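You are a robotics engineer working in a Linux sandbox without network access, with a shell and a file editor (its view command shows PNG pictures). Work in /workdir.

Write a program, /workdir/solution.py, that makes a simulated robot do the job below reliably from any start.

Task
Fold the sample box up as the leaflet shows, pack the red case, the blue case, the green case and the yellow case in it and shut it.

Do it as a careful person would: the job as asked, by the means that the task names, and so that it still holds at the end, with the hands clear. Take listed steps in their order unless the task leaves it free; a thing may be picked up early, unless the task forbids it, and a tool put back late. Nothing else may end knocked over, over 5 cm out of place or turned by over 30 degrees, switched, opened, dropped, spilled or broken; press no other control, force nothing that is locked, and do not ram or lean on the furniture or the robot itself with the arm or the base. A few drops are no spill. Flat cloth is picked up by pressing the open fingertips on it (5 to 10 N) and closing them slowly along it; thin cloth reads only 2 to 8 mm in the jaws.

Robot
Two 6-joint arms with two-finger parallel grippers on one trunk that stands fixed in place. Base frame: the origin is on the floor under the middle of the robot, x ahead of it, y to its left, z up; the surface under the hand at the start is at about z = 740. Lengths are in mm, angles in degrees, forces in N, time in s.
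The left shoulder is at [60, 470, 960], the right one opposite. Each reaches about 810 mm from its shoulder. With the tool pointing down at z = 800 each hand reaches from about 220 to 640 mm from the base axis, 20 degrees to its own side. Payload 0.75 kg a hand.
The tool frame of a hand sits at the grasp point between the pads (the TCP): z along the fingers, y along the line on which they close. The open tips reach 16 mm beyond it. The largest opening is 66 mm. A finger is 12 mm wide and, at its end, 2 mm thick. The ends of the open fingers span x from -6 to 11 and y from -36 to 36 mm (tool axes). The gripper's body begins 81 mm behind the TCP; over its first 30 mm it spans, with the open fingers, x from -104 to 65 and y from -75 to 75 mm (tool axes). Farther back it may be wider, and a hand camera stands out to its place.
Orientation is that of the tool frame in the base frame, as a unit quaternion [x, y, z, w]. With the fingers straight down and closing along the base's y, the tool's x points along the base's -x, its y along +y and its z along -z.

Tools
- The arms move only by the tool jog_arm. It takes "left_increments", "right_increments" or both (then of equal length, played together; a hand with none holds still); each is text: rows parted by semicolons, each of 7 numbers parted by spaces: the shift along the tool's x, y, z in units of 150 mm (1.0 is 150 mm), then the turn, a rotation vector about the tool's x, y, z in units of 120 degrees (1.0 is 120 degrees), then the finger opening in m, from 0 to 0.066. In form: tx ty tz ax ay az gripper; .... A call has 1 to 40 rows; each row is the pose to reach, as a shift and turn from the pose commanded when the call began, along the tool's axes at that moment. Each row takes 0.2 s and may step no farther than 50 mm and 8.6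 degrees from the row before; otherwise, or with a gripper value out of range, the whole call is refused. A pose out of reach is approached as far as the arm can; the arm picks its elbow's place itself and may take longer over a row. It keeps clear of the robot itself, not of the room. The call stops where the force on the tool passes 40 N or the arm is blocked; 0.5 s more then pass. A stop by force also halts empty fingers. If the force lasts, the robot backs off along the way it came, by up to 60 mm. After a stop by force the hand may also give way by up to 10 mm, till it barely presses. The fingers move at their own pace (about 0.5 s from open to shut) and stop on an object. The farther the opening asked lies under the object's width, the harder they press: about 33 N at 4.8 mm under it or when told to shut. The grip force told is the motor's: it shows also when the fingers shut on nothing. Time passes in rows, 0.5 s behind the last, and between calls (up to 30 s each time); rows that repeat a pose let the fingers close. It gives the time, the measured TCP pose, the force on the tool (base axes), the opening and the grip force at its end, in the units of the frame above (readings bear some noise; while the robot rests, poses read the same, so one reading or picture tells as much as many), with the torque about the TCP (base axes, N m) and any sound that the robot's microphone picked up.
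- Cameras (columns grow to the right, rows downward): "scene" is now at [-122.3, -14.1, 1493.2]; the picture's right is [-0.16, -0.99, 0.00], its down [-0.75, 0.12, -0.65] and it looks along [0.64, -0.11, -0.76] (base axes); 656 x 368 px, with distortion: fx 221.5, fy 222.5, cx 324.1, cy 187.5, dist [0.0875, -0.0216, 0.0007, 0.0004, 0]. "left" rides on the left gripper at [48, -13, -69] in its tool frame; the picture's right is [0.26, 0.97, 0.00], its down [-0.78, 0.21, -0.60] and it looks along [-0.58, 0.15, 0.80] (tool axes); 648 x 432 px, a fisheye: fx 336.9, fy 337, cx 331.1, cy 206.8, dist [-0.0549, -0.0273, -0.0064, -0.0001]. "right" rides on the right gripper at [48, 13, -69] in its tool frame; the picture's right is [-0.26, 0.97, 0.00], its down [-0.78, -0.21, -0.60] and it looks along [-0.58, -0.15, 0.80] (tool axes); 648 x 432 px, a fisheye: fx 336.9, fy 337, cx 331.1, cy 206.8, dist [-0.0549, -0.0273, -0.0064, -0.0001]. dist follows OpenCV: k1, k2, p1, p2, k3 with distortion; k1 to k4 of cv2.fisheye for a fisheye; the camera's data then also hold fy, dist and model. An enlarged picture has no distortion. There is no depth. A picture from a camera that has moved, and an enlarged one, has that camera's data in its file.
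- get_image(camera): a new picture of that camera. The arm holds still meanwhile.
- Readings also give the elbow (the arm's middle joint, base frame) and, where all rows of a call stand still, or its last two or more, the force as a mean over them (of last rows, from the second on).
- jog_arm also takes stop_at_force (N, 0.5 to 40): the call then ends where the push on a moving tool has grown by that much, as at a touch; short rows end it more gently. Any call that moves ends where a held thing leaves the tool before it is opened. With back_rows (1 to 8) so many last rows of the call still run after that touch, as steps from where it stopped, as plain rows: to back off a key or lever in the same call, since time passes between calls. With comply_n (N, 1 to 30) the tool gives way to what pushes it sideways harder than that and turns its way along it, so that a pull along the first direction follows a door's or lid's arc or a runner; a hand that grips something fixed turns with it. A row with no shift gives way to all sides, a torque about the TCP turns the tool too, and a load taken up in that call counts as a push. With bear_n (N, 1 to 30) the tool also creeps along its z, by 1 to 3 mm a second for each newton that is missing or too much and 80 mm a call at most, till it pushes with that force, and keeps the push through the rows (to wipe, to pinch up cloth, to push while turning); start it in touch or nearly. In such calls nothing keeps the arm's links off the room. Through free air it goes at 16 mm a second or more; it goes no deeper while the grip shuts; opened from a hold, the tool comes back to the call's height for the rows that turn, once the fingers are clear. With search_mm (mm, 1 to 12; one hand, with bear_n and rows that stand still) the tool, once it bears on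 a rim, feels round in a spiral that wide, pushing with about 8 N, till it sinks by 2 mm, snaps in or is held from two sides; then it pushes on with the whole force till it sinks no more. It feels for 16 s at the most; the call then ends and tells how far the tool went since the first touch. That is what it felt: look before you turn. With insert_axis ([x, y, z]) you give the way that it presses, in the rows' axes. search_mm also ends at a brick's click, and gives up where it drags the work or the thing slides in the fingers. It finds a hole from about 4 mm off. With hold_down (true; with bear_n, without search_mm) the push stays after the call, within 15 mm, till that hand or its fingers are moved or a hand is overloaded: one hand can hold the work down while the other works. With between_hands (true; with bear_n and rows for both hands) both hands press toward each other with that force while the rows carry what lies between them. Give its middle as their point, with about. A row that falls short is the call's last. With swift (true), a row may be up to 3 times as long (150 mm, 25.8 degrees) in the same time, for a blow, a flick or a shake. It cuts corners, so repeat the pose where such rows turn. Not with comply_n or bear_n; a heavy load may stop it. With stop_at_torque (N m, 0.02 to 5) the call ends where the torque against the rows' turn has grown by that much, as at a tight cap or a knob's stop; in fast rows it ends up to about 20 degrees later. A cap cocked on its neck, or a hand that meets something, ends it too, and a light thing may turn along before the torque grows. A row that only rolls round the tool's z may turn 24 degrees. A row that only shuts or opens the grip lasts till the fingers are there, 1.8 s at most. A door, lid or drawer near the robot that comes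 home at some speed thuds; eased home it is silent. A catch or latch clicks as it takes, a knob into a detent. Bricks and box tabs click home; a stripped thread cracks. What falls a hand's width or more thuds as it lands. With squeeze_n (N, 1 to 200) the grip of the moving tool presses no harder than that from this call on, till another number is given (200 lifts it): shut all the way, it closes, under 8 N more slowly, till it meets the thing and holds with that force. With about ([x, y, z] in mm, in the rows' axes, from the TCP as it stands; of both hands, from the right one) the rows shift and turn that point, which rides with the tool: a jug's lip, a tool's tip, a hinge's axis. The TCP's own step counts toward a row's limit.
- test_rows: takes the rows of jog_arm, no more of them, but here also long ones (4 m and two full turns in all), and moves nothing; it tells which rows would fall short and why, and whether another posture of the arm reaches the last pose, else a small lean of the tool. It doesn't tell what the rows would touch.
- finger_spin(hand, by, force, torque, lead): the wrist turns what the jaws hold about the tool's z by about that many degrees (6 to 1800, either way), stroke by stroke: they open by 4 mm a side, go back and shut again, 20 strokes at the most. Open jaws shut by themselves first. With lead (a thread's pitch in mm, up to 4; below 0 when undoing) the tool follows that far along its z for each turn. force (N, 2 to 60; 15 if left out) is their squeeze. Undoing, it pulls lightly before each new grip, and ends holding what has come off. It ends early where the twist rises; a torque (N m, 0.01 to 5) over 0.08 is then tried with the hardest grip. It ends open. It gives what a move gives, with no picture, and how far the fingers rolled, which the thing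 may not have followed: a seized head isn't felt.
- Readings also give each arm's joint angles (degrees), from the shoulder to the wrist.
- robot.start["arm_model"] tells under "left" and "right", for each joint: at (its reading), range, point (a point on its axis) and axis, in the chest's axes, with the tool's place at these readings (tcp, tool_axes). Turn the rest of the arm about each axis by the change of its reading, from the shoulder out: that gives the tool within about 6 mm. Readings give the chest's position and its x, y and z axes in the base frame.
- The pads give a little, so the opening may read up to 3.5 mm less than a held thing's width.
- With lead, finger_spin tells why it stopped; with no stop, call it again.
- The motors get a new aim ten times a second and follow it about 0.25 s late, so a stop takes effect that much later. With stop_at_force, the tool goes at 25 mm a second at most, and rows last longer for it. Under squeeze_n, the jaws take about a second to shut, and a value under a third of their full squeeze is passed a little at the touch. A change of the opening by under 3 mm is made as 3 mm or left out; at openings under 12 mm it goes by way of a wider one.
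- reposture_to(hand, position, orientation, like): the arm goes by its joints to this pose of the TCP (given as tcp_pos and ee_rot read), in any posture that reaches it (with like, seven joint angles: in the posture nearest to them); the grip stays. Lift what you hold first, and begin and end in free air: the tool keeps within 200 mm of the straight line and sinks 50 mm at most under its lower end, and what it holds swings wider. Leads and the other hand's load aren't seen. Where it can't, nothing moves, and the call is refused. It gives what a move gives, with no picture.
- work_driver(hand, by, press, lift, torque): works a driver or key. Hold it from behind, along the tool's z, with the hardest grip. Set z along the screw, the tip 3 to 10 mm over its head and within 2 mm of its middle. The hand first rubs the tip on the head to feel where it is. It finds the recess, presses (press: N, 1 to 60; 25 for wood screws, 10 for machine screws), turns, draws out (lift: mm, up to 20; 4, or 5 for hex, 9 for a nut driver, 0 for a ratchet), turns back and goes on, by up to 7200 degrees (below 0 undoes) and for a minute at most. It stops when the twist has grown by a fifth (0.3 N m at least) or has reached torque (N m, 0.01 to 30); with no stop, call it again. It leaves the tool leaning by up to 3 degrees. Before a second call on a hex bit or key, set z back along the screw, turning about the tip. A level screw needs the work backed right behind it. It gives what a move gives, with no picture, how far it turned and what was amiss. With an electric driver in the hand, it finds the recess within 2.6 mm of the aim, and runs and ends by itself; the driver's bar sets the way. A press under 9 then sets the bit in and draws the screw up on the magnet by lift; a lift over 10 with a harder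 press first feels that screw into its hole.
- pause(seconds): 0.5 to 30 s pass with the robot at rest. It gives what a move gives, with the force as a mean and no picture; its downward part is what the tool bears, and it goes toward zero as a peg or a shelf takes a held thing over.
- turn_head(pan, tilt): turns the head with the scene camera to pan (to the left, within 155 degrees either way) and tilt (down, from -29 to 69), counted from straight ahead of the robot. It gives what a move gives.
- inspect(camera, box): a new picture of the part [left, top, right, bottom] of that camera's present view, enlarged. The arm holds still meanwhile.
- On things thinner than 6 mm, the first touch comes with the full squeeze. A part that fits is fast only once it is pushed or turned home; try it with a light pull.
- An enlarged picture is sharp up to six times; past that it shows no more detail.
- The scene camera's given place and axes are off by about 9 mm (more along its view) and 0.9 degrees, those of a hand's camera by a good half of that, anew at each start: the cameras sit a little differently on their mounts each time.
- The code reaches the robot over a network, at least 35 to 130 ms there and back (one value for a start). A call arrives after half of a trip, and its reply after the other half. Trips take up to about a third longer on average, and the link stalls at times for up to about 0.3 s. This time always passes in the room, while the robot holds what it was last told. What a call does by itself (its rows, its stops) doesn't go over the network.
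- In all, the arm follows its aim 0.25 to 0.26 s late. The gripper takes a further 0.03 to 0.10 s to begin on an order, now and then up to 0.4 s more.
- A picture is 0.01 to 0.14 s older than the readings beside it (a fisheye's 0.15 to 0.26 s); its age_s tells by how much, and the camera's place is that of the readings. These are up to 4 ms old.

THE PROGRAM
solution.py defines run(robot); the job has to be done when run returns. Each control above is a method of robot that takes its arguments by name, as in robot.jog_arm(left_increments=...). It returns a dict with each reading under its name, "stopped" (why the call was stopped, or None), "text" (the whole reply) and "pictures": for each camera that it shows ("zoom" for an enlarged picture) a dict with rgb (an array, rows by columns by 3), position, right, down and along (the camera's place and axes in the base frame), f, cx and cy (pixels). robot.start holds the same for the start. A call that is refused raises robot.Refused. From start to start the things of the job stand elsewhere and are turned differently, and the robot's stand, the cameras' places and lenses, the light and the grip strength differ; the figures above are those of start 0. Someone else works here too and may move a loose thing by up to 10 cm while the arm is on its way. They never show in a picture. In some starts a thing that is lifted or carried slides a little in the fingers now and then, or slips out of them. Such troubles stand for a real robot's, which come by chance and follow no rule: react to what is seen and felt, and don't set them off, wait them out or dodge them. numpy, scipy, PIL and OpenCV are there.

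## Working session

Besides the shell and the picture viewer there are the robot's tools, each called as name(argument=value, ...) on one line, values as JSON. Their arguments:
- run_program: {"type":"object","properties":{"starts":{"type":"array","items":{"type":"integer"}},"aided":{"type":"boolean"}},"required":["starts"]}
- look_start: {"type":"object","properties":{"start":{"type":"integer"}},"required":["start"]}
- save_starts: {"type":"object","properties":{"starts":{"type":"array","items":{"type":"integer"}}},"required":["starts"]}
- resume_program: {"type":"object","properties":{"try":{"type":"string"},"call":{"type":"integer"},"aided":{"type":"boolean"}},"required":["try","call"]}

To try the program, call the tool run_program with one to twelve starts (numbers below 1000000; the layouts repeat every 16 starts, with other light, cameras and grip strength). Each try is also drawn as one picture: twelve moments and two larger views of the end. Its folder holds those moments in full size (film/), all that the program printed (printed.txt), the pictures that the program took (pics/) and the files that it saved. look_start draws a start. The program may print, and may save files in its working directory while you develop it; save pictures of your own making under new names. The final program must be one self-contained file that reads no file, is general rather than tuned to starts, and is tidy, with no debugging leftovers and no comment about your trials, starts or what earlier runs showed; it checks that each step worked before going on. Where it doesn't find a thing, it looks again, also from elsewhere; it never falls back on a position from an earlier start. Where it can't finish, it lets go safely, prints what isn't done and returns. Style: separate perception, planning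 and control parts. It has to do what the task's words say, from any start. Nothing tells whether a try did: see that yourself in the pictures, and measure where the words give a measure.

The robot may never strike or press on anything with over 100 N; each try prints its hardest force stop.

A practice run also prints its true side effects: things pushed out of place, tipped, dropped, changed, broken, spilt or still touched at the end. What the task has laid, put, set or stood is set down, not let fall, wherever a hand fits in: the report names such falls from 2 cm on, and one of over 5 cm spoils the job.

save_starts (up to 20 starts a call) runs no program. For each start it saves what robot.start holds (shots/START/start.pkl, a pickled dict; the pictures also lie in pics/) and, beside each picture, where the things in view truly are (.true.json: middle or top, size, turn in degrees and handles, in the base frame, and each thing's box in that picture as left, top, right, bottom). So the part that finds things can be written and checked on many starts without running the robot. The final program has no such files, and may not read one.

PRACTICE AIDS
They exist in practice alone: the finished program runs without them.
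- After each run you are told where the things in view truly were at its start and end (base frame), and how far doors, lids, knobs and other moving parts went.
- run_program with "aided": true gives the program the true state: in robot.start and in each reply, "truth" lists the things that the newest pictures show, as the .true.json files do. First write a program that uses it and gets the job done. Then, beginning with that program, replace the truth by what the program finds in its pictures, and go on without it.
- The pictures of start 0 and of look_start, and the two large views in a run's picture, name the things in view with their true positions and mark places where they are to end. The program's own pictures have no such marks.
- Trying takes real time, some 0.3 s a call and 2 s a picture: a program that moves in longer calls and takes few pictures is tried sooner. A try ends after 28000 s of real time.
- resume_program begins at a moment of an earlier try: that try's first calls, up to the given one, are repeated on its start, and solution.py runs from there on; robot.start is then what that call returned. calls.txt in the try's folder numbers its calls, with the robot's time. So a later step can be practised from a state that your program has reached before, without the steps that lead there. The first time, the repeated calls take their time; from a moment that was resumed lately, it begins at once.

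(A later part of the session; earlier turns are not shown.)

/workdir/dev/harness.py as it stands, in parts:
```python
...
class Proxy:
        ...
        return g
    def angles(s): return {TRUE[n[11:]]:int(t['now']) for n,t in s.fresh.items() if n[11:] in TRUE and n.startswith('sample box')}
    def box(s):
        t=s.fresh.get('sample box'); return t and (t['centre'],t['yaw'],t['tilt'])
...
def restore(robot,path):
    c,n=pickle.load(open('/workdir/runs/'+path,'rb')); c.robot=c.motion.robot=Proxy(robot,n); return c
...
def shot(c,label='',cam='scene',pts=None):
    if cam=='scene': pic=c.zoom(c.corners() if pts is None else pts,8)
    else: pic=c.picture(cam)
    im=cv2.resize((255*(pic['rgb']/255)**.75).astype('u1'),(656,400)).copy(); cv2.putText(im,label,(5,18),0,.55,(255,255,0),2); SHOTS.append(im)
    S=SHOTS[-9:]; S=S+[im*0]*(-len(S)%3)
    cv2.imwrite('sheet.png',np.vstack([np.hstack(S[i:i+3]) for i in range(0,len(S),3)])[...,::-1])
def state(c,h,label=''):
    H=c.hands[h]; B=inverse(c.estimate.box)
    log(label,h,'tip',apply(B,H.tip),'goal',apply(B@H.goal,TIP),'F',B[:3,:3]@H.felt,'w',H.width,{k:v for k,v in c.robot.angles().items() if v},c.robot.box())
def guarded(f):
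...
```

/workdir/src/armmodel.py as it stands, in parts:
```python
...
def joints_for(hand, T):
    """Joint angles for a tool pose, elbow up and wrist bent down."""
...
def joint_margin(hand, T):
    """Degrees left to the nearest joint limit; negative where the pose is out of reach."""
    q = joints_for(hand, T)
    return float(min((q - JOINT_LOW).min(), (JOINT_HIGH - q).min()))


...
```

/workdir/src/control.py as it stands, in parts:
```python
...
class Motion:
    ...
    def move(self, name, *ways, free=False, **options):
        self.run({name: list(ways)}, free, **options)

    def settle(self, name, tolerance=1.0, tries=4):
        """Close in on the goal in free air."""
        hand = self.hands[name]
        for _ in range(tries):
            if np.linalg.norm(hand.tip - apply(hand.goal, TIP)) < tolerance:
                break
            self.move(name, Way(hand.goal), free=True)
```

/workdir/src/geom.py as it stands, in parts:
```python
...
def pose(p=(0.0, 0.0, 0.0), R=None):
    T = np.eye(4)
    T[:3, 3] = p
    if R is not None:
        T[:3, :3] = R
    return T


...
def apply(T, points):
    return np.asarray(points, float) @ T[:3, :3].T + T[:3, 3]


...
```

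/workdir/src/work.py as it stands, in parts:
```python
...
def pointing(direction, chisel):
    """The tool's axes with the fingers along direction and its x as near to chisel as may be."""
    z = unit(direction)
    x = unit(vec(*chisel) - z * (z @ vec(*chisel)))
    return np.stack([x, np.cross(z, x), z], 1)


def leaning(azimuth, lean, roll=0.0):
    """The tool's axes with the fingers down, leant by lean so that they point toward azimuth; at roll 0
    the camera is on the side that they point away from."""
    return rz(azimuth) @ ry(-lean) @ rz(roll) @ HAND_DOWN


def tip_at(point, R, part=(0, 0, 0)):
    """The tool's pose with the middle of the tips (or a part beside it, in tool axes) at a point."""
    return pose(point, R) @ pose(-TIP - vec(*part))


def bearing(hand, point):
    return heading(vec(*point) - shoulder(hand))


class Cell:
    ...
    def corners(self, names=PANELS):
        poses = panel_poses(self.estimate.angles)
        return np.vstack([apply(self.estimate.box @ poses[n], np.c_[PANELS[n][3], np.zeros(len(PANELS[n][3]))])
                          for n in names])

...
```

resume_program(try="008_start10", call=29, aided=true)

```text
start 10: the program ran to its end; ended at 89 s after 31 calls; force stops 0; side effects: flat box is still touched; picture: runs/009_start10/film.png
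truly, at the start (base frame, mm): sample box middle [357.0, -25.0, 741.0], turned -8.0 degrees; red case middle [339.0, -344.0, 749.0], turned -161.0 degrees; sample box inside top [357.0, -24.0, 743.0], turned -8.0 degrees; blue case middle [377.0, -268.0, 749.0], turned 156.0 degrees; green case middle [276.0, 315.0, 749.0], turned 180.0 degrees; yellow case middle [474.0, 343.0, 749.0], turned -114.0 degrees; sample box inner wall middle [337.0, -174.0, 741.0], turned to 0.0 degrees (shut 90.0, open 0.0); sample box wall top middle [340.0, -149.0, 741.0], turned to -0.0 degrees (shut 90.0, open 0.0); sample box front wall middle [343.0, -124.0, 741.0], turned to -0.0 degrees (shut 90.0, open 0.0); sample box right front ear middle [456.0, -141.0, 741.0], turned to -0.0 degrees (shut 90.0, open 0.0); sample box lid middle [383.0, 166.0, 741.0], turned to 0.0 degrees (shut 90.0, open 0.0); sample box left front ear middle [230.0, -111.0, 741.0], turned to -0.0 degrees (shut 90.0, open 0.0); sample box right side middle [470.0, -41.0, 741.0], turned to 0.0 degrees (shut 90.0, open 0.0); sample box lid flap middle [395.0, 255.0, 741.0], turned to 0.0 degrees (shut 90.0, open 0.0); sample box left lid wing middle [280.0, 183.0, 741.0], turned to 0.0 degrees (shut 90.0, open 0.0); sample box back wall middle [370.0, 73.0, 741.0], turned to -0.0 degrees (shut 90.0, open 0.0)
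truly, at the end (base frame, mm): sample box middle [357.0, -26.0, 741.0], turned -8.0 degrees; red case middle [339.0, -344.0, 749.0], turned -161.0 degrees; sample box inside top [358.0, -25.0, 743.0], turned -8.0 degrees; blue case middle [377.0, -268.0, 749.0], turned 156.0 degrees; green case middle [276.0, 315.0, 749.0], turned 180.0 degrees; yellow case middle [474.0, 343.0, 749.0], turned -114.0 degrees; sample box back wall middle [371.0, 72.0, 741.0], turned to 0.0 degrees (shut 90.0, open 0.0); sample box right side middle [470.0, -42.0, 742.0], turned to 1.2 degrees (shut 90.0, open 0.0); sample box right front ear middle [456.0, -143.0, 742.0], turned to -0.0 degrees (shut 90.0, open 0.0); sample box left side middle [244.0, -11.0, 742.0], turned to 0.0 degrees (shut 90.0, open 0.0); sample box left back ear middle [258.0, 87.0, 742.0], turned to 0.0 degrees (shut 90.0, open 0.0); sample box right back ear middle [484.0, 56.0, 742.0], turned to 0.0 degrees (shut 90.0, open 0.0); sample box front wall middle [344.0, -125.0, 741.0], turned to -0.0 degrees (shut 90.0, open 0.0); sample box wall top middle [340.0, -150.0, 742.0], turned to -0.0 degrees (shut 90.0, open 0.0); sample box lid middle [384.0, 165.0, 742.0], turned to -0.0 degrees (shut 90.0, open 0.0); sample box inner wall middle [337.0, -175.0, 742.0], turned to -0.0 degrees (shut 90.0, open 0.0)
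truly, parts that move: sample box inner wall turns from 90 (shut) to 0 (open) degrees: 0 at the start, 0 to 0 on the way, -0 at the end; sample box wall top turns from 90 (shut) to 0 (open) degrees: -0 at the start, -0 to -0 on the way, -0 at the end; sample box front wall turns from 90 (shut) to 0 (open) degrees: -0 at the start, -0 to -0 on the way, -0 at the end; sample box right front ear turns from 90 (shut) to 0 (open) degrees: -0 at the start, -0 to -0 on the way, -0 at the end; sample box lid turns from 90 (shut) to 0 (open) degrees: 0 at the start, 0 to 0 on the way, -0 at the end; sample box left front ear turns from 90 (shut) to 0 (open) degrees: -0 at the start, -0 to -0 on the way, -0 at the end; sample box right side turns from 90 (shut) to 0 (open) degrees: 0 at the start, 0 to 1.2 on the way, 1.2 at the end; sample box lid flap turns from 90 (shut) to 0 (open) degrees: 0 at the start, 0 to 0 on the way, 0 at the end
```

```bash
cd /workdir; cat runs/009_start10/out.txt
```

```text
above left tip [ 0.  34.1 12.6] goal [ 0.  35.  12.8] F [ 0.2 -0.1  0.6] w 0.0 {} ([357.0, -25.0, 741.0], -8.0, 0)
hold left tip [ 0.3 34.6  4.4] goal [ 0.  35.   2.8] F [-1.9  1.3  8.4] w 0.0 {} ([357.0, -26.0, 741.0], -8.0, 0)
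CHECKPOINT hold call 34
1 [ 41.2  61.4  47.5   6.2  76.5 137.1]
-1 [ 41.6  63.1  44.1   6.2  78.1 -42.3]
above right tip [111.3 -45.4  16.6] goal [110.3 -45.   14.6] F [ 3.6  3.5 -1.4] w 66.0 {} ([357.0, -26.0, 741.0], -8.0, 0)
down right tip [111.8 -46.3   4.9] goal [110.3 -45.    4.6] F [-2.1 -4.3  3.5] w 65.8 {} ([357.0, -26.0, 741.0], -8.0, 0)
in right tip [102.3 -44.9   4.8] goal [103.9 -45.    4.6] F [ 5.2  3.3 -2.5] w 66.0 {} ([357.0, -26.0, 741.0], -8.0, 0)
5 right tip [102.1 -43.6  12. ] goal [103.9 -45.    8.5] F [-0.4 -0.8 -1.1] w 66.0 {'side+': 1} ([357.0, -26.0, 741.0], -8.0, 0)
10 right tip [101.3 -45.6  12.5] goal [103.5 -45.   12.4] F [ 2.9  2.5 -0.5] w 66.0 {'side+': 1} ([357.0, -26.0, 741.0], -8.0, 0)
20 right tip [100.5 -47.4  20.4] goal [101.7 -45.   20.1] F [ 2.9  3.  -1.1] w 66.0 {'side+': 1} ([357.0, -26.0, 741.0], -8.0, 0)
30 right tip [ 98.  -44.7  29.3] goal [ 98.6 -45.   27.3] F [ 3.1  2.8 -0.6] w 66.0 {'side+': 1} ([357.0, -26.0, 741.0], -8.0, 0)
45 right tip [ 89. -44.  36.] goal [ 88.5 -45.   33.7] F [ 2.7  2.9 -1. ] w 66.0 {'side+': 1} ([357.0, -26.0, 741.0], -8.0, 0)
60 right tip [ 78.3 -45.   39. ] goal [ 78.1 -45.   36.6] F [ 1.4  1.7 -0.4] w 66.0 {'side+': 1} ([357.0, -26.0, 741.0], -8.0, 0)
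75 right tip [ 69.5 -44.9  39.7] goal [ 68.7 -45.   37.5] F [ 2.2  3.6 -1.1] w 66.0 {'side+': 1} ([357.0, -26.0, 741.0], -8.0, 0)
90 right tip [ 60.5 -44.8  40.2] goal [ 60.2 -45.   39. ] F [ 2.8  3.4 -0.4] w 66.0 {'side+': 1} ([357.0, -26.0, 741.0], -8.0, 0)
105 right tip [ 52.9 -45.1  39.9] goal [ 51.6 -45.   38.2] F [ 2.1  2.8 -0.5] w 66.0 {'side+': 1} ([357.0, -26.0, 741.0], -8.0, 0)
120 right tip [ 44.4 -45.   36.5] goal [ 43.5 -45.   35.3] F [ 2.3  3.5 -0.6] w 66.0 {'side+': 1} ([357.0, -26.0, 741.0], -8.0, 0)
off right tip [ 88.6 -46.1  73.2] goal [ 87.3 -45.   74.6] F [-2.  -4.4  0.4] w 66.0 {'side+': 1} ([357.0, -26.0, 741.0], -8.0, 0)
later right tip [ 88.6 -46.1  73.2] goal [ 87.3 -45.   74.6] F [-2.  -4.4  0.4] w 66.0 {'side+': 1} ([357.0, -26.0, 741.0], -8.0, 0)
```

View /workdir/runs/009_start10/sheet.png

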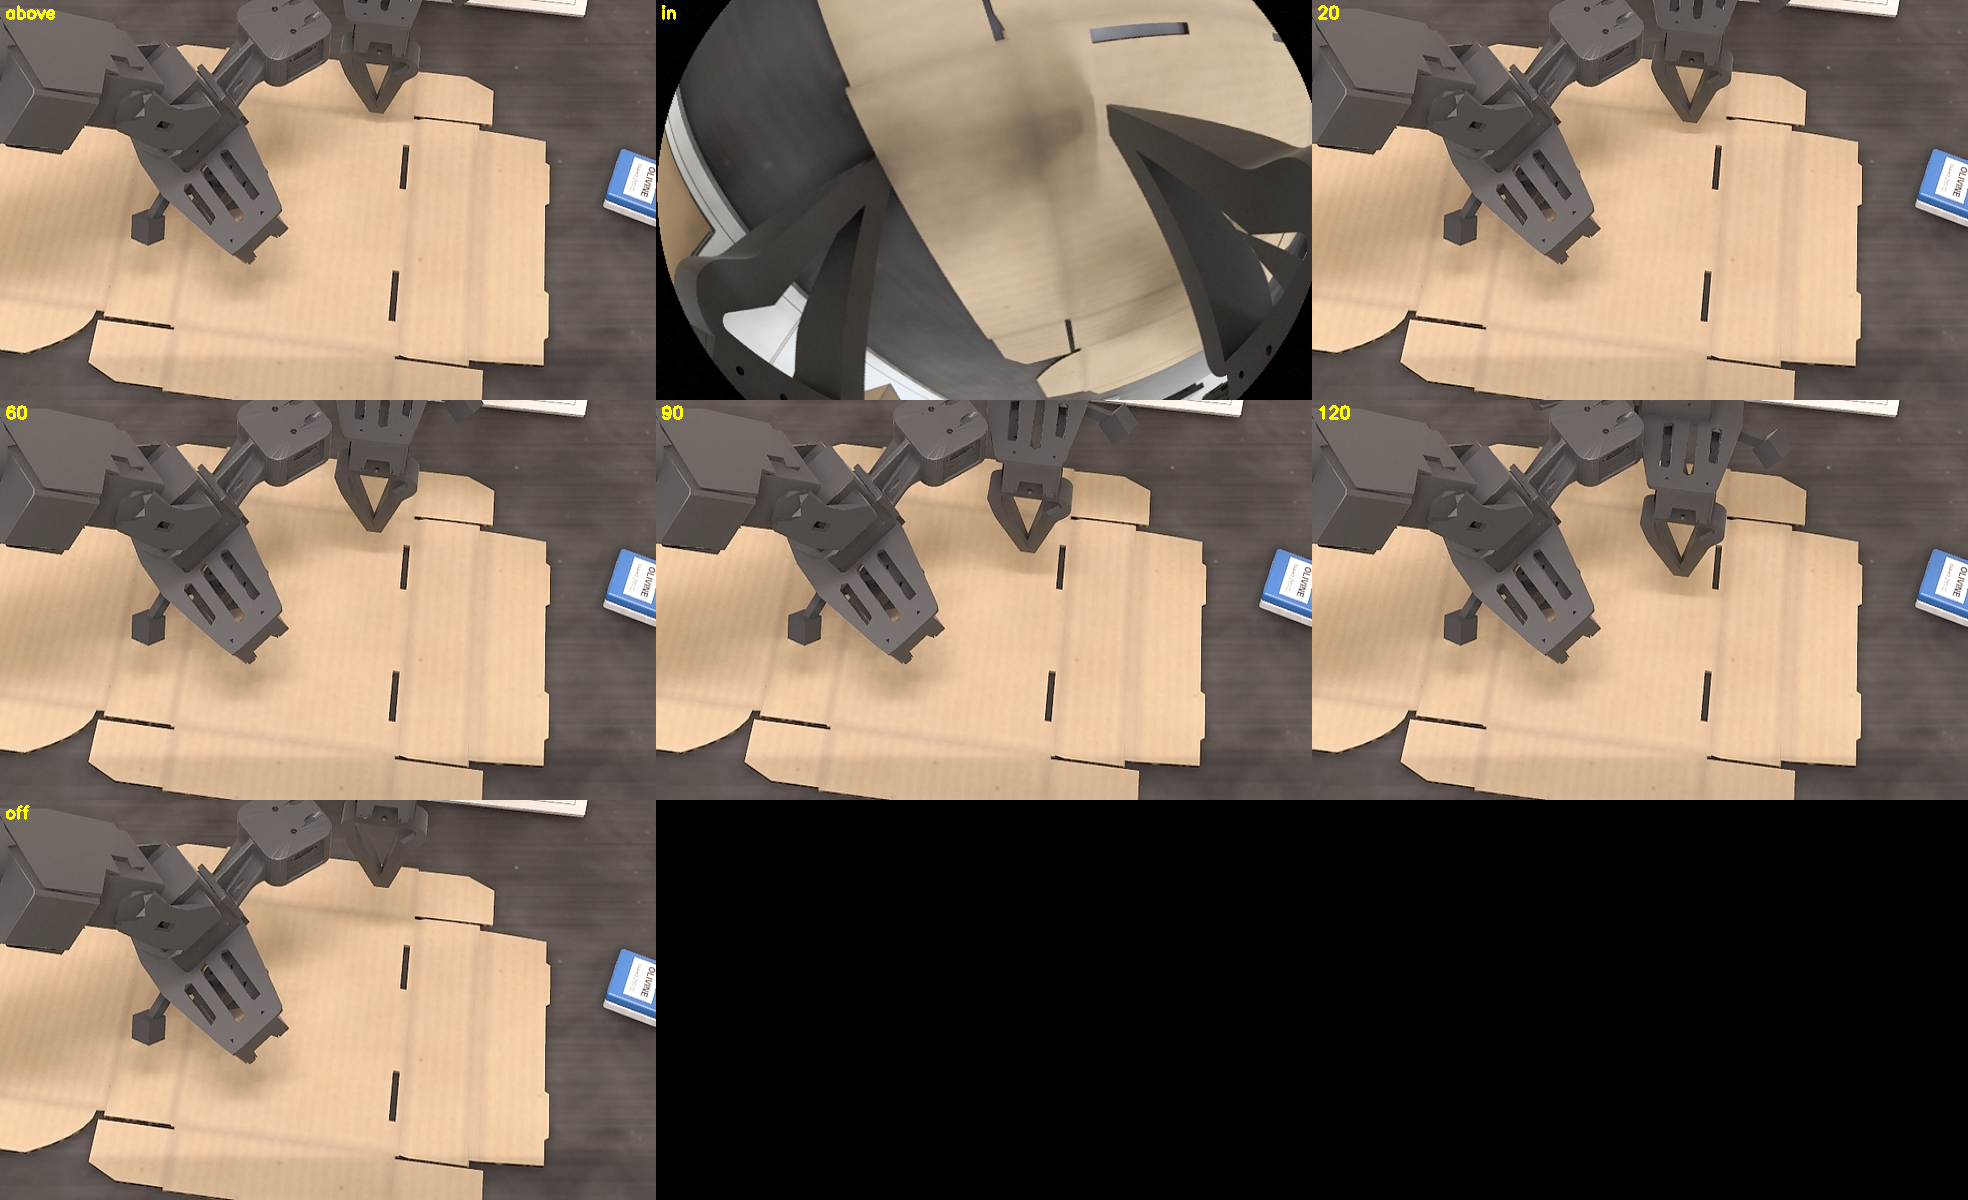

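```bash
cd /workdir; python3 - <<'EOF'
s=open('dev/harness.py').read()
s=s.replace("int(t['now'])","round(t['now'],1)").replace("if v},c.robot.box())","if abs(v)>.25},c.robot.box())")
s=s.replace("cv2.resize((255*(pic['rgb']/255)**.75).astype('u1'),(656,400))","cv2.resize((255*(pic['rgb']/255)**.75).astype('u1'),(520,320),interpolation=cv2.INTER_AREA)")
s=s.replace("'F',B[:3,:3]@H.felt","'F',B[:3,:3]@H.felt")
open('dev/harness.py','w').write(s)
EOF
cat > solution.py <<'EOF'
import sys; sys.path.insert(0,'/workdir/dev')
from harness import *
@guarded
def run(robot):
    c=restore(robot,'009_start10/cp_hold.pkl'); m=c.motion; B=c.estimate.box; RB=B[:3,:3]
    P=lambda *a: apply(B,a)
    v=-45
    m.move('left',Way(m.hands['left'].goal,force=(0,0,-14),rest=2)); state(c,'left','hold')
    R=RB@pointing((-sin(8),0,-cos(8)),(0,-1,0))
    s=np.sign((RB.T@R)[0,1]); part=(0,s*33,0)
    T=lambda u,z: tip_at(P(u,v,z),R,part)
    m.move('right',Way(T(143,70),66,pace=40),Way(T(143,10),rest=1),free=True); m.settle('right'); state(c,'right','above')
    shot(c,'above',pts=c.corners(['side+','floor','front ear+']))
    m.move('right',Way(T(143,0),pace=4),Way(T(143,0),force=(0,0,-1.5),rest=1)); state(c,'right','down')
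    for f in (0,2,4,6,8):
        m.move('right',Way(T(136.6,0),force=RB@vec(-f,0,-1),pace=3,rest=1)); state(c,'right','in %d'%f)
    shot(c,'in','right'); shot(c,'in',pts=c.corners(['side+']))
    for a in (1,2,3,4,6,8,10,15,20,30,45,60,75,90,105,120):
        r=45.1 if a<=30 else 45.1-(a-30)*0.3
        r=max(r,33)
        f=8 if a<12 else 4 if a<25 else 0
        m.move('right',Way(T(91.5+r*cos(a)+1.4*sin(a),1.4+r*sin(a)-1.4*cos(a)),force=RB@vec(-f*cos(a),0,-f*sin(a)),pace=4,rest=1)); state(c,'right',str(a))
        if a in (20,60,90,120): shot(c,str(a),pts=c.corners(['side+','floor','front ear+']))
    m.move('right',Way(T(120,70),pace=10,rest=1)); state(c,'right','off')
    shot(c,'off',pts=c.corners(['side+','floor','front ear+']))
    c.robot.pause(seconds=10); state(c,'right','later')
EOF
```

```text
(no output)
```

resume_program(try="009_start10", call=34, aided=true)

```text
start 10: the program ran to its end; ended at 100 s after 38 calls; force stops 0; side effects: flat box is still touched; picture: runs/010_start10/film.png
truly, at the start (base frame, mm): sample box middle [357.0, -25.0, 741.0], turned -8.0 degrees; red case middle [339.0, -344.0, 749.0], turned -161.0 degrees; sample box inside top [357.0, -24.0, 743.0], turned -8.0 degrees; blue case middle [377.0, -268.0, 749.0], turned 156.0 degrees; green case middle [276.0, 315.0, 749.0], turned 180.0 degrees; yellow case middle [474.0, 343.0, 749.0], turned -114.0 degrees; sample box inner wall middle [337.0, -174.0, 741.0], turned to 0.0 degrees (shut 90.0, open 0.0); sample box wall top middle [340.0, -149.0, 741.0], turned to -0.0 degrees (shut 90.0, open 0.0); sample box front wall middle [343.0, -124.0, 741.0], turned to -0.0 degrees (shut 90.0, open 0.0); sample box right front ear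 middle [456.0, -141.0, 741.0], turned to -0.0 degrees (shut 90.0, open 0.0); sample box lid middle [383.0, 166.0, 741.0], turned to 0.0 degrees (shut 90.0, open 0.0); sample box left front ear middle [230.0, -111.0, 741.0], turned to -0.0 degrees (shut 90.0, open 0.0); sample box right side middle [470.0, -41.0, 741.0], turned to 0.0 degrees (shut 90.0, open 0.0); sample box lid flap middle [395.0, 255.0, 741.0], turned to 0.0 degrees (shut 90.0, open 0.0); sample box left lid wing middle [280.0, 183.0, 741.0], turned to 0.0 degrees (shut 90.0, open 0.0); sample box back wall middle [370.0, 73.0, 741.0], turned to -0.0 degrees (shut 90.0, open 0.0)
truly, at the end (base frame, mm): sample box middle [356.0, -26.0, 741.0], turned -8.0 degrees; red case middle [339.0, -344.0, 749.0], turned -161.0 degrees; sample box inside top [357.0, -24.0, 743.0], turned -8.0 degrees; blue case middle [377.0, -268.0, 749.0], turned 156.0 degrees; green case middle [276.0, 315.0, 749.0], turned 180.0 degrees; yellow case middle [474.0, 343.0, 749.0], turned -114.0 degrees; sample box back wall middle [370.0, 73.0, 741.0], turned to 0.1 degrees (shut 90.0, open 0.0); sample box right side middle [469.0, -42.0, 742.0], turned to 1.2 degrees (shut 90.0, open 0.0); sample box right front ear middle [455.0, -143.0, 742.0], turned to -0.0 degrees (shut 90.0, open 0.0); sample box left side middle [243.0, -9.0, 742.0], turned to 0.1 degrees (shut 90.0, open 0.0); sample box left back ear middle [258.0, 88.0, 742.0], turned to 0.1 degrees (shut 90.0, open 0.0); sample box right back ear middle [483.0, 56.0, 742.0], turned to 0.0 degrees (shut 90.0, open 0.0); sample box front wall middle [342.0, -124.0, 741.0], turned to -0.0 degrees (shut 90.0, open 0.0); sample box wall top middle [339.0, -150.0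, 742.0], turned to -0.0 degrees (shut 90.0, open 0.0); sample box lid middle [384.0, 166.0, 742.0], turned to -0.1 degrees (shut 90.0, open 0.0); sample box inner wall middle [335.0, -175.0, 742.0], turned to -0.0 degrees (shut 90.0, open 0.0)
truly, parts that move: sample box inner wall turns from 90 (shut) to 0 (open) degrees: 0 at the start, 0 to 0 on the way, -0 at the end; sample box wall top turns from 90 (shut) to 0 (open) degrees: -0 at the start, -0 to -0 on the way, -0 at the end; sample box front wall turns from 90 (shut) to 0 (open) degrees: -0 at the start, -0 to -0 on the way, -0 at the end; sample box right front ear turns from 90 (shut) to 0 (open) degrees: -0 at the start, -0 to -0 on the way, -0 at the end; sample box lid turns from 90 (shut) to 0 (open) degrees: 0 at the start, -0.1 to 0 on the way, -0.1 at the end; sample box left front ear turns from 90 (shut) to 0 (open) degrees: -0 at the start, -0 to -0 on the way, -0 at the end; sample box right side turns from 90 (shut) to 0 (open) degrees: 0 at the start, 0 to 3.1 on the way, 1.2 at the end; sample box lid flap turns from 90 (shut) to 0 (open) degrees: 0 at the start, 0 to 0 on the way, 0 at the end
```

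```bash
cd /workdir; cat $(ls -d runs/*/ | tail -1)out.txt
```

```text
hold left tip [ 0.4 34.7  4.1] goal [ 0.  35.   2.8] F [ 1.2 -2.1 11.8] w 0.0 {} ([357.0, -26.0, 741.0], -8.0, 0)
above right tip [109.5 -46.1  12.8] goal [110.3 -45.   14.6] F [ 2.3  2.2 -1.2] w 66.0 {} ([357.0, -26.0, 741.0], -8.0, 0)
down right tip [109.9 -45.    4.9] goal [110.3 -45.    4.6] F [-4.3 -5.5  3.4] w 65.8 {} ([357.0, -26.0, 741.0], -8.0, 0)
in 0 right tip [103.5 -45.    5.5] goal [103.9 -45.    4.6] F [ 1.6  1.5 -1.4] w 66.0 {} ([357.0, -26.0, 741.0], -8.0, 0)
in 2 right tip [103.3 -45.1   5.1] goal [103.9 -45.    4.6] F [ 2.3  1.8 -0.4] w 66.0 {} ([357.0, -26.0, 741.0], -8.0, 0)
in 4 right tip [102.4 -45.    4.9] goal [103.9 -45.    4.6] F [-2.8 -4.4  3.1] w 66.0 {} ([357.0, -26.0, 741.0], -8.0, 0)
in 6 right tip [102.4 -45.1   4.9] goal [103.9 -45.    4.6] F [-1.6 -3.2  3.3] w 66.0 {} ([357.0, -26.0, 741.0], -8.0, 0)
in 8 right tip [102.  -45.3   5.2] goal [103.9 -45.    4.6] F [ 6.8  4.9 -1.2] w 66.0 {'side+': 0.6} ([357.0, -26.0, 741.0], -8.0, 0)
1 right tip [101.8 -45.3   5.4] goal [103.9 -45.    5.4] F [ 5.9  3.  -1.7] w 66.0 {'side+': 0.8} ([357.0, -26.0, 741.0], -8.0, 0)
2 right tip [101.5 -45.6   6.2] goal [103.9 -45.    6.2] F [ 3.7 -0.8 -2.4] w 66.0 {'side+': 1.6} ([357.0, -26.0, 741.0], -8.0, 0)
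3 right tip [101.5 -45.6   7.6] goal [103.9 -45.    7. ] F [ 2.  -1.6 -2.1] w 66.0 {'side+': 3.1} ([357.0, -26.0, 741.0], -8.0, 0)
4 right tip [101.3 -45.1   7.8] goal [103.9 -45.    7.7] F [ 7.6  3.8 -2.6] w 66.0 {'side+': 2.9} ([357.0, -26.0, 741.0], -8.0, 0)
6 right tip [101.2 -45.3   8. ] goal [103.8 -45.    9.3] F [ 6.4  2.6 -3.2] w 66.0 {'side+': 2.9} ([357.0, -26.0, 741.0], -8.0, 0)
8 right tip [100.6 -45.6   8.5] goal [103.7 -45.   10.9] F [ 5.5  3.2 -2.5] w 66.0 {'side+': 2.9} ([356.0, -26.0, 741.0], -8.0, 0)
10 right tip [ 90.8 -41.6   9.8] goal [103.5 -45.   12.4] F [ 0.8  1.6 -1.2] w 66.0 {'side+': 1.2} ([356.0, -26.0, 741.0], -8.0, 0)
15 right tip [ 94.6 -41.9  14.9] goal [102.7 -45.   16.3] F [ 3.   3.9 -1.4] w 66.0 {'side+': 1.2} ([356.0, -26.0, 741.0], -8.0, 0)
20 right tip [ 94.9 -41.9  19.7] goal [101.7 -45.   20.1] F [ 1.4  1.3 -1.2] w 66.0 {'side+': 1.2} ([356.0, -26.0, 741.0], -8.0, 0)
30 right tip [ 96.8 -43.5  28.8] goal [ 98.6 -45.   27.3] F [ 3.3  4.3 -0.3] w 66.0 {'side+': 1.2} ([356.0, -26.0, 741.0], -8.0, 0)
45 right tip [ 89.5 -44.   35.3] goal [ 88.5 -45.   33.7] F [ 2.8  4.1 -1.3] w 66.0 {'side+': 1.2} ([356.0, -26.0, 741.0], -8.0, 0)
60 right tip [ 78.3 -44.1  37.7] goal [ 78.1 -45.   36.6] F [ 3.3  3.6 -1.5] w 66.0 {'side+': 1.2} ([356.0, -26.0, 741.0], -8.0, 0)
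75 right tip [ 68.5 -43.8  39.2] goal [ 68.7 -45.   37.5] F [ 1.4  1.6 -1. ] w 66.0 {'side+': 1.2} ([356.0, -26.0, 741.0], -8.0, 0)
90 right tip [ 60.3 -43.2  40.4] goal [ 60.2 -45.   39. ] F [ 2.9  2.9 -0.8] w 66.0 {'side+': 1.2} ([356.0, -26.0, 741.0], -8.0, 0)
105 right tip [ 52.2 -43.9  40.3] goal [ 51.6 -45.   38.2] F [ 2.3  3.3 -0.7] w 66.0 {'side+': 1.2} ([356.0, -26.0, 741.0], -8.0, 0)
120 right tip [ 45.4 -44.5  37.4] goal [ 43.5 -45.   35.3] F [ 4.   4.6 -1.5] w 66.0 {'side+': 1.2} ([356.0, -26.0, 741.0], -8.0, 0)
off right tip [ 87.2 -46.1  73.8] goal [ 87.3 -45.   74.6] F [-2.3 -3.8 -0.8] w 66.0 {'side+': 1.2} ([356.0, -26.0, 741.0], -8.0, 0)
later right tip [ 87.2 -46.1  73.8] goal [ 87.3 -45.   74.6] F [-2.3 -3.8 -0.8] w 66.0 {'side+': 1.2} ([356.0, -26.0, 741.0], -8.0, 0)
```

```bash
cd /workdir; cat > solution.py <<'EOF'
import sys; sys.path.insert(0,'/workdir/dev')
from harness import *
@guarded
def run(robot):
    c=restore(robot,'009_start10/cp_hold.pkl'); m=c.motion; B=c.estimate.box; RB=B[:3,:3]
    P=lambda *a: apply(B,a)
    m.move('left',Way(m.hands['left'].goal,force=(0,0,-14),rest=2)); state(c,'left','hold')
    # wedge under the far front ear from its end
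    tau=50
    for sg in (1,-1):
        R=RB@pointing((0,sin(tau),-cos(tau)),(sg,0,0)); print(sg,joints_for('right',tip_at(P(112,-131,20),R)))
    R=RB@pointing((0,sin(tau),-cos(tau)),(-1,0,0))
    s=-np.sign(R[2,1]); part=(0,s*33,0)
    T=lambda v,z,u=112: tip_at(P(u,v,z),R,part)
    m.move('right',Way(T(-140,70),66,pace=40),Way(T(-140,10),rest=1),free=True); m.settle('right'); state(c,'right','above')
    pts=c.corners(['side+','front ear+'])
    shot(c,'above',pts=pts)
    m.move('right',Way(T(-140,1.5),pace=4),Way(T(-140,1.5),force=(0,0,-2),rest=1)); state(c,'right','down')
    for v in (-133,-131,-129,-127,-124,-120,-115):
        m.move('right',Way(T(v,1.5),force=RB@vec(0,1,-2),pace=3,rest=1)); state(c,'right','in %d'%v)
    shot(c,'in','right'); shot(c,'in',pts=pts)
    for a in (10,20,30,45,60):
        r=40
        m.move('right',Way(T(-73.3-r*cos(a),r*sin(a)),pace=4,rest=1)); state(c,'right',str(a))
        if a in (20,60,90,120): shot(c,str(a),pts=pts)
    m.move('right',Way(T(-160,50),pace=10,rest=1)); state(c,'right','off')
    shot(c,'off',pts=pts)
    c.robot.pause(seconds=10); state(c,'right','later')
EOF
```

```text
(no output)
```

resume_program(try="009_start10", call=34, aided=true)

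```text
start 10: the program ran to its end; ended at 87 s after 23 calls; force stops 0; side effects: flat box is still touched; picture: runs/011_start10/film.png
truly, at the start (base frame, mm): sample box middle [357.0, -25.0, 741.0], turned -8.0 degrees; red case middle [339.0, -344.0, 749.0], turned -161.0 degrees; sample box inside top [357.0, -24.0, 743.0], turned -8.0 degrees; blue case middle [377.0, -268.0, 749.0], turned 156.0 degrees; green case middle [276.0, 315.0, 749.0], turned 180.0 degrees; yellow case middle [474.0, 343.0, 749.0], turned -114.0 degrees; sample box inner wall middle [337.0, -174.0, 741.0], turned to 0.0 degrees (shut 90.0, open 0.0); sample box wall top middle [340.0, -149.0, 741.0], turned to -0.0 degrees (shut 90.0, open 0.0); sample box front wall middle [343.0, -124.0, 741.0], turned to -0.0 degrees (shut 90.0, open 0.0); sample box right front ear middle [456.0, -141.0, 741.0], turned to -0.0 degrees (shut 90.0, open 0.0); sample box lid middle [383.0, 166.0, 741.0], turned to 0.0 degrees (shut 90.0, open 0.0); sample box left front ear middle [230.0, -111.0, 741.0], turned to -0.0 degrees (shut 90.0, open 0.0); sample box right side middle [470.0, -41.0, 741.0], turned to 0.0 degrees (shut 90.0, open 0.0); sample box lid flap middle [395.0, 255.0, 741.0], turned to 0.0 degrees (shut 90.0, open 0.0); sample box left lid wing middle [280.0, 183.0, 741.0], turned to 0.0 degrees (shut 90.0, open 0.0); sample box back wall middle [370.0, 73.0, 741.0], turned to -0.0 degrees (shut 90.0, open 0.0)
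truly, at the end (base frame, mm): sample box middle [362.0, -21.0, 741.0], turned -4.0 degrees; red case middle [339.0, -344.0, 749.0], turned -161.0 degrees; sample box inside top [362.0, -20.0, 743.0], turned -4.0 degrees; blue case middle [377.0, -268.0, 749.0], turned 156.0 degrees; green case middle [276.0, 315.0, 749.0], turned 180.0 degrees; yellow case middle [474.0, 343.0, 749.0], turned -114.0 degrees; sample box back wall middle [370.0, 78.0, 741.0], turned to 0.1 degrees (shut 90.0, open 0.0); sample box right front ear middle [468.0, -131.0, 749.0], turned to 14.5 degrees (shut 90.0, open 0.0); sample box left side middle [248.0, -13.0, 742.0], turned to 0.1 degrees (shut 90.0, open 0.0); sample box right side middle [476.0, -30.0, 742.0], turned to 1.2 degrees (shut 90.0, open 0.0); sample box left back ear middle [256.0, 86.0, 742.0], turned to 0.1 degrees (shut 90.0, open 0.0); sample box right back ear middle [483.0, 68.0, 742.0], turned to 0.1 degrees (shut 90.0, open 0.0); sample box inner wall middle [351.0, -172.0, 742.0], turned to -0.0 degrees (shut 90.0, open 0.0); sample box wall top middle [353.0, -146.0, 742.0], turned to -0.0 degrees (shut 90.0, open 0.0); sample box front wall middle [355.0, -120.0, 742.0], turned to -0.0 degrees (shut 90.0, open 0.0); sample box lid middle [377.0, 171.0, 742.0], turned to -0.1 degrees (shut 90.0, open 0.0)
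truly, parts that move: sample box inner wall turns from 90 (shut) to 0 (open) degrees: 0 at the start, 0 to 0 on the way, -0 at the end; sample box wall top turns from 90 (shut) to 0 (open) degrees: -0 at the start, -0 to -0 on the way, -0 at the end; sample box front wall turns from 90 (shut) to 0 (open) degrees: -0 at the start, -0 to -0 on the way, -0 at the end; sample box right front ear turns from 90 (shut) to 0 (open) degrees: -0 at the start, -0 to 38.8 on the way, 14.5 at the end; sample box lid turns from 90 (shut) to 0 (open) degrees: 0 at the start, -0.1 to 0 on the way, -0.1 at the end; sample box left front ear turns from 90 (shut) to 0 (open) degrees: -0 at the start, -0 to -0 on the way, -0 at the end; sample box right side turns from 90 (shut) to 0 (open) degrees: 0 at the start, 0 to 1.2 on the way, 1.2 at the end; sample box lid flap turns from 90 (shut) to 0 (open) degrees: 0 at the start, 0 to 0 on the way, 0 at the end
```

```bash
cd /workdir; cat $(ls -d runs/*/ | tail -1)out.txt
```

```text
hold left tip [ 0.4 34.7  4.1] goal [ 0.  35.   2.8] F [ 1.2 -2.1 11.8] w 0.0 {} ([357.0, -26.0, 741.0], -8.0, 0)
1 [ 20.5  39.3 109.   87.4  42.6 133.2]
-1 [ 20.   40.  107.4  86.   42.9 -45.4]
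above right tip [ 111.  -118.8   35.2] goal [ 112.  -118.8   35.3] F [-1.7 -1.1  1.2] w 66.0 {} ([357.0, -26.0, 741.0], -8.0, 0)
down right tip [ 112.8 -119.2   27.5] goal [ 112.  -118.8   26.8] F [-3.4 -2.3  6.2] w 65.6 {} ([357.0, -26.0, 741.0], -8.0, 0)
in -133 right tip [ 116.2 -116.    27.5] goal [ 112.  -111.8   26.8] F [-2.5 -6.   7.4] w 65.6 {} ([357.0, -26.0, 741.0], -8.0, 0)
in -131 right tip [ 116.7 -114.2   27.5] goal [ 112.  -109.8   26.8] F [-2.9 -5.3  6.8] w 65.6 {} ([357.0, -26.0, 741.0], -8.0, 0)
in -129 right tip [ 117.2 -112.5   27.3] goal [ 112.  -107.8   26.8] F [-0.8 -1.9  2. ] w 65.8 {} ([357.0, -26.0, 741.0], -8.0, 0)
in -127 right tip [ 117.7 -111.5   27.1] goal [ 112.  -105.8   26.8] F [-3.4 -5.4  7.6] w 65.6 {} ([357.0, -26.0, 741.0], -8.0, 0)
in -124 right tip [ 117.7 -109.1   27.3] goal [ 112.  -102.8   26.8] F [-1.5 -5.4  4.5] w 66.0 {} ([358.0, -25.0, 741.0], -8.0, 0)
in -120 right tip [ 120.5 -106.6   27.4] goal [112.  -98.8  26.8] F [-1.7 -6.9  4.6] w 66.0 {} ([359.0, -24.0, 741.0], -7.0, 0)
in -115 right tip [ 122.1 -104.4   27.2] goal [112.  -93.8  26.8] F [-1.6 -6.4  5.8] w 66.0 {} ([359.0, -23.0, 741.0], -6.0, 0)
10 right tip [ 121.4 -103.4   30.5] goal [112.  -91.5  32.2] F [ 0.1 -6.  -1.2] w 66.0 {'front ear+': 3.4} ([360.0, -23.0, 741.0], -6.0, 0)
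20 right tip [ 121.9 -101.4   37.2] goal [112.  -89.7  39. ] F [ 0.6 -5.8 -2.4] w 66.0 {'front ear+': 8.7} ([360.0, -23.0, 741.0], -6.0, 0)
30 right tip [123.  -98.7  44.1] goal [112.  -86.7  45.3] F [ 0.5 -6.2  0.1] w 66.0 {'front ear+': 15.7} ([361.0, -22.0, 741.0], -5.0, 0)
45 right tip [124.2 -92.9  54.5] goal [112.  -80.4  53.6] F [-0.3 -6.6  1.6] w 66.0 {'front ear+': 26.5} ([361.0, -22.0, 741.0], -5.0, 0)
60 right tip [125.8 -84.2  65.1] goal [112.  -72.1  59.9] F [-1.7 -8.   4.3] w 66.0 {'front ear+': 38.8} ([362.0, -21.0, 741.0], -4.0, 0)
off right tip [ 111.2 -138.6   76.7] goal [ 112.  -138.8   75.3] F [ 2.1  1.8 -1.3] w 66.0 {'front ear+': 14.5, 'side+': 1.2} ([362.0, -21.0, 741.0], -4.0, 0)
later right tip [ 111.2 -138.6   76.7] goal [ 112.  -138.8   75.3] F [ 2.1  1.8 -1.3] w 66.0 {'front ear+': 14.5, 'side+': 1.2} ([362.0, -21.0, 741.0], -4.0, 0)
```

```bash
cd /workdir; cat > solution.py <<'EOF'
import sys; sys.path.insert(0,'/workdir/dev')
from harness import *
@guarded
def run(robot):
    c=restore(robot,'009_start10/cp_hold.pkl'); m=c.motion; B=c.estimate.box; RB=B[:3,:3]
    P=lambda *a: apply(B,a)
    g=m.hands['left'].goal
    m.move('left',Way(pose(15*UP)@g,rest=1))
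    p=P(-20,-10,CARD); R=leaning(bearing('left',p),30,0)
    m.move('left',Way(tip_at(p+15*UP,R),50),Way(tip_at(p,R),pace=4),Way(tip_at(p,R),force=(0,0,-22),rest=2)); state(c,'left','hold')
    v=-45
    shot(c,'above',pts=c.corners(['side+','floor','front ear+']))
    for tau,N,pace in ((8,12,8),(15,12,4),(15,16,4)):
        R=RB@pointing((-sin(tau),0,-cos(tau)),(0,-1,0))
        s=np.sign((RB.T@R)[0,1]); part=(0,s*33,0)
        T=lambda u,z: tip_at(P(u,v,z),R,part)
        print(tau,N,pace,joint_margin('right',T(143,0)))
        m.move('right',Way(T(143,50),66,pace=40),Way(T(143,10),rest=1),free=True); m.settle('right'); state(c,'right','above')
        m.move('right',Way(T(143,0),pace=4),Way(T(143,0),force=(0,0,-1.5),rest=1)); state(c,'right','down')
        m.move('right',Way(T(136.6,0),force=RB@vec(-N/2,0,-1),pace=3),Way(T(136.6,0),force=RB@vec(-N,0,-1),rest=2)); state(c,'right','in')
        for a in (6,12,20):
            m.move('right',Way(T(91.5+45.1*cos(a)+1.4*sin(a),1.4+45.1*sin(a)-1.4*cos(a)),force=RB@vec(-N*cos(a)-3*sin(a),0,-N*sin(a)+3*cos(a)),pace=pace,rest=1)); state(c,'right',str(a))
        if c.robot.angles().get('side+',0)>8: break
    for a in (30,45,60,75,90,105,120):
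        r=max(45.1-(a-20)*0.4,33)
        m.move('right',Way(T(91.5+r*cos(a)+1.4*sin(a),1.4+r*sin(a)-1.4*cos(a)),pace=4,rest=1)); state(c,'right',str(a))
        if a in (20,60,90,120): shot(c,str(a),pts=c.corners(['side+','floor','front ear+']))
    m.move('right',Way(T(135,40),pace=10,rest=1)); state(c,'right','off')
    shot(c,'off',pts=c.corners(['side+','floor','front ear+']))
    c.robot.pause(seconds=10); state(c,'right','later')
EOF
```

```text
(no output)
```

resume_program(try="009_start10", call=34, aided=true)

```text
start 10: the program ran to its end; ended at 116 s after 46 calls; force stops 0; side effects: flat box is still touched; picture: runs/012_start10/film.png
truly, at the start (base frame, mm): sample box middle [357.0, -25.0, 741.0], turned -8.0 degrees; red case middle [339.0, -344.0, 749.0], turned -161.0 degrees; sample box inside top [357.0, -24.0, 743.0], turned -8.0 degrees; blue case middle [377.0, -268.0, 749.0], turned 156.0 degrees; green case middle [276.0, 315.0, 749.0], turned 180.0 degrees; yellow case middle [474.0, 343.0, 749.0], turned -114.0 degrees; sample box inner wall middle [337.0, -174.0, 741.0], turned to 0.0 degrees (shut 90.0, open 0.0); sample box wall top middle [340.0, -149.0, 741.0], turned to -0.0 degrees (shut 90.0, open 0.0); sample box front wall middle [343.0, -124.0, 741.0], turned to -0.0 degrees (shut 90.0, open 0.0); sample box right front ear middle [456.0, -141.0, 741.0], turned to -0.0 degrees (shut 90.0, open 0.0); sample box lid middle [383.0, 166.0, 741.0], turned to 0.0 degrees (shut 90.0, open 0.0); sample box left front ear middle [230.0, -111.0, 741.0], turned to -0.0 degrees (shut 90.0, open 0.0); sample box right side middle [470.0, -41.0, 741.0], turned to 0.0 degrees (shut 90.0, open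 0.0); sample box lid flap middle [395.0, 255.0, 741.0], turned to 0.0 degrees (shut 90.0, open 0.0); sample box left lid wing middle [280.0, 183.0, 741.0], turned to 0.0 degrees (shut 90.0, open 0.0); sample box back wall middle [370.0, 73.0, 741.0], turned to -0.0 degrees (shut 90.0, open 0.0)
truly, at the end (base frame, mm): sample box middle [351.0, -29.0, 741.0], turned -10.0 degrees; red case middle [339.0, -344.0, 749.0], turned -161.0 degrees; sample box inside top [352.0, -27.0, 743.0], turned -10.0 degrees; blue case middle [377.0, -268.0, 749.0], turned 156.0 degrees; green case middle [276.0, 315.0, 749.0], turned 180.0 degrees; yellow case middle [474.0, 343.0, 749.0], turned -114.0 degrees; sample box right side middle [464.0, -50.0, 742.0], turned to 0.0 degrees (shut 90.0, open 0.0); sample box right front ear middle [445.0, -150.0, 742.0], turned to -0.0 degrees (shut 90.0, open 0.0); sample box left side middle [239.0, -8.0, 742.0], turned to 0.1 degrees (shut 90.0, open 0.0); sample box front wall middle [333.0, -127.0, 742.0], turned to 0.0 degrees (shut 90.0, open 0.0); sample box back wall middle [369.0, 69.0, 742.0], turned to 0.1 degrees (shut 90.0, open 0.0); sample box wall top middle [329.0, -152.0, 742.0], turned to -0.0 degrees (shut 90.0, open 0.0); sample box left front ear middle [221.0, -108.0, 742.0], turned to 0.0 degrees (shut 90.0, open 0.0); sample box left back ear middle [257.0, 89.0, 742.0], turned to 0.1 degrees (shut 90.0, open 0.0); sample box right back ear middle [481.0, 47.0, 742.0], turned to 0.0 degrees (shut 90.0, open 0.0); sample box inner wall middle [324.0, -177.0, 742.0], turned to -0.0 degrees (shut 90.0, open 0.0)
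truly, parts that move: sample box inner wall turns from 90 (shut) to 0 (open) degrees: 0 at the start, 0 to 0 on the way, -0 at the end; sample box wall top turns from 90 (shut) to 0 (open) degrees: -0 at the start, -0 to -0 on the way, -0 at the end; sample box front wall turns from 90 (shut) to 0 (open) degrees: -0 at the start, -0 to -0 on the way, 0 at the end; sample box right front ear turns from 90 (shut) to 0 (open) degrees: -0 at the start, -0 to -0 on the way, -0 at the end; sample box lid turns from 90 (shut) to 0 (open) degrees: 0 at the start, 0 to 0 on the way, -0 at the end; sample box left front ear turns from 90 (shut) to 0 (open) degrees: -0 at the start, -0 to -0 on the way, 0 at the end; sample box right side turns from 90 (shut) to 0 (open) degrees: 0 at the start, 0 to 9 on the way, 0 at the end; sample box lid flap turns from 90 (shut) to 0 (open) degrees: 0 at the start, 0 to 0 on the way, 0 at the end
```

```bash
cd /workdir; cat $(ls -d runs/*/ | tail -1)out.txt
```

```text
hold left tip [-20.7 -11.2   4.7] goal [-20.  -10.    2.8] F [-1.3  1.2 17.7] w 49.8 {} ([357.0, -26.0, 741.0], -8.0, 0)
8 12 8 4.3
above right tip [112.3 -44.   14.7] goal [110.3 -45.   14.6] F [-3.5 -3.9  0.4] w 66.0 {} ([357.0, -26.0, 741.0], -8.0, 0)
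down right tip [109.9 -44.5   4.8] goal [110.3 -45.    4.6] F [-1.3 -3.   3.2] w 66.0 {} ([357.0, -26.0, 741.0], -8.0, 0)
in right tip [101.9 -43.4   5.8] goal [103.9 -45.    4.6] F [10.3  2.9 -1.5] w 66.0 {'side+': 1.2} ([357.0, -26.0, 741.0], -8.0, 0)
6 right tip [101.5 -44.    9.9] goal [103.8 -45.    9.3] F [ 8.1  4.3 -3.5] w 66.0 {'side+': 6.7} ([357.0, -26.0, 741.0], -8.0, 0)
12 right tip [ 98.9 -46.8  12.7] goal [103.2 -45.   14. ] F [10.1  4.1 -2.5] w 66.0 {'side+': 9.0} ([355.0, -27.0, 741.0], -9.0, 0)
20 right tip [ 78.  -34.7  18. ] goal [101.7 -45.   20.1] F [ 2.3  4.3 -0.5] w 66.0 {} ([355.0, -27.0, 741.0], -9.0, 0)
15 12 4 -3.54
above right tip [111.8 -44.8  20.7] goal [111.1 -45.   18.5] F [-0.4 -0.2 -0.2] w 66.0 {} ([355.0, -27.0, 741.0], -9.0, 0)
down right tip [113.7 -43.1  10.3] goal [111.1 -45.    8.5] F [0.7 1.6 1.1] w 66.0 {} ([355.0, -27.0, 741.0], -9.0, 0)
in right tip [ 99.5 -42.2   9.7] goal [104.7 -45.    8.5] F [10.4  3.8 -2.5] w 66.0 {'side+': 1.0} ([355.0, -27.0, 741.0], -9.0, 0)
6 right tip [ 98.9 -43.2  15.4] goal [104.6 -45.   13.3] F [ 8.3  3.4 -3.6] w 66.0 {'side+': 7.7} ([354.0, -28.0, 741.0], -9.0, 0)
12 right tip [ 78.9 -35.8  17. ] goal [104.  -45.   17.9] F [ 3.5  4.2 -1.7] w 66.0 {} ([354.0, -28.0, 741.0], -9.0, 0)
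20 right tip [ 74.1 -35.5  22. ] goal [102.5 -45.   24.1] F [ 1.2  1.9 -0.3] w 66.0 {} ([354.0, -28.0, 741.0], -9.0, 0)
15 16 4 -3.54
above right tip [109.4 -47.   11.7] goal [111.1 -45.   18.5] F [1.6 0.  0. ] w 66.0 {} ([354.0, -28.0, 741.0], -9.0, 0)
down right tip [111.6 -43.8   9.1] goal [111.1 -45.    8.5] F [ 0.3 -3.1  4.6] w 66.0 {} ([354.0, -28.0, 741.0], -9.0, 0)
in right tip [ 98.5 -42.7   9.3] goal [104.7 -45.    8.5] F [12.1  2.2 -1.8] w 66.0 {'side+': 0.5} ([354.0, -28.0, 741.0], -10.0, 0)
6 right tip [ 97.6 -43.3  15.6] goal [104.6 -45.   13.3] F [ 9.3 -0.2 -3.9] w 66.0 {'side+': 8.0} ([353.0, -28.0, 741.0], -10.0, 0)
12 right tip [ 95.2 -46.   17.2] goal [104.  -45.   17.9] F [10.2  2.2 -2.2] w 66.0 {'side+': 8.7} ([351.0, -29.0, 741.0], -10.0, 0)
20 right tip [ 60.4 -29.2  18.8] goal [102.5 -45.   24.1] F [ 3.7  4.9 -1.1] w 66.0 {} ([351.0, -29.0, 741.0], -10.0, 0)
30 right tip [ 90.  -40.6  28.6] goal [ 95.9 -45.   29.3] F [ 3.   4.  -1.9] w 66.0 {} ([351.0, -29.0, 741.0], -10.0, 0)
45 right tip [ 85.6 -45.   33.3] goal [ 85.4 -45.   33.8] F [ 2.9  3.3 -1.7] w 66.0 {} ([351.0, -29.0, 741.0], -10.0, 0)
60 right tip [ 76.9 -44.4  37.1] goal [ 77.3 -45.   37.8] F [3.7 3.2 0. ] w 66.0 {} ([351.0, -29.0, 741.0], -10.0, 0)
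75 right tip [ 69.3 -44.4  41.2] goal [ 69.5 -45.   41.5] F [ 3.1  3.3 -0.5] w 66.0 {} ([351.0, -29.0, 741.0], -10.0, 0)
90 right tip [ 61.4 -44.   42.7] goal [ 61.  -45.   42.9] F [ 2.2  3.4 -1.3] w 66.0 {} ([351.0, -29.0, 741.0], -10.0, 0)
105 right tip [ 57.4 -46.   42.1] goal [ 52.4 -45.   42.2] F [ 6.3  4.3 -1.3] w 66.0 {} ([351.0, -29.0, 741.0], -10.0, 0)
120 right tip [ 55.6 -48.5  41.2] goal [ 44.3 -45.   39.2] F [ 8.5  4.2 -1. ] w 66.0 {} ([351.0, -29.0, 741.0], -10.0, 0)
off right tip [103.  -45.2  47.3] goal [103.1 -45.   48.5] F [-2.9 -3.8  0.4] w 66.0 {} ([351.0, -29.0, 741.0], -10.0, 0)
later right tip [103.  -45.2  47.3] goal [103.1 -45.   48.5] F [-2.9 -3.8  0.4] w 66.0 {} ([351.0, -29.0, 741.0], -10.0, 0)
```

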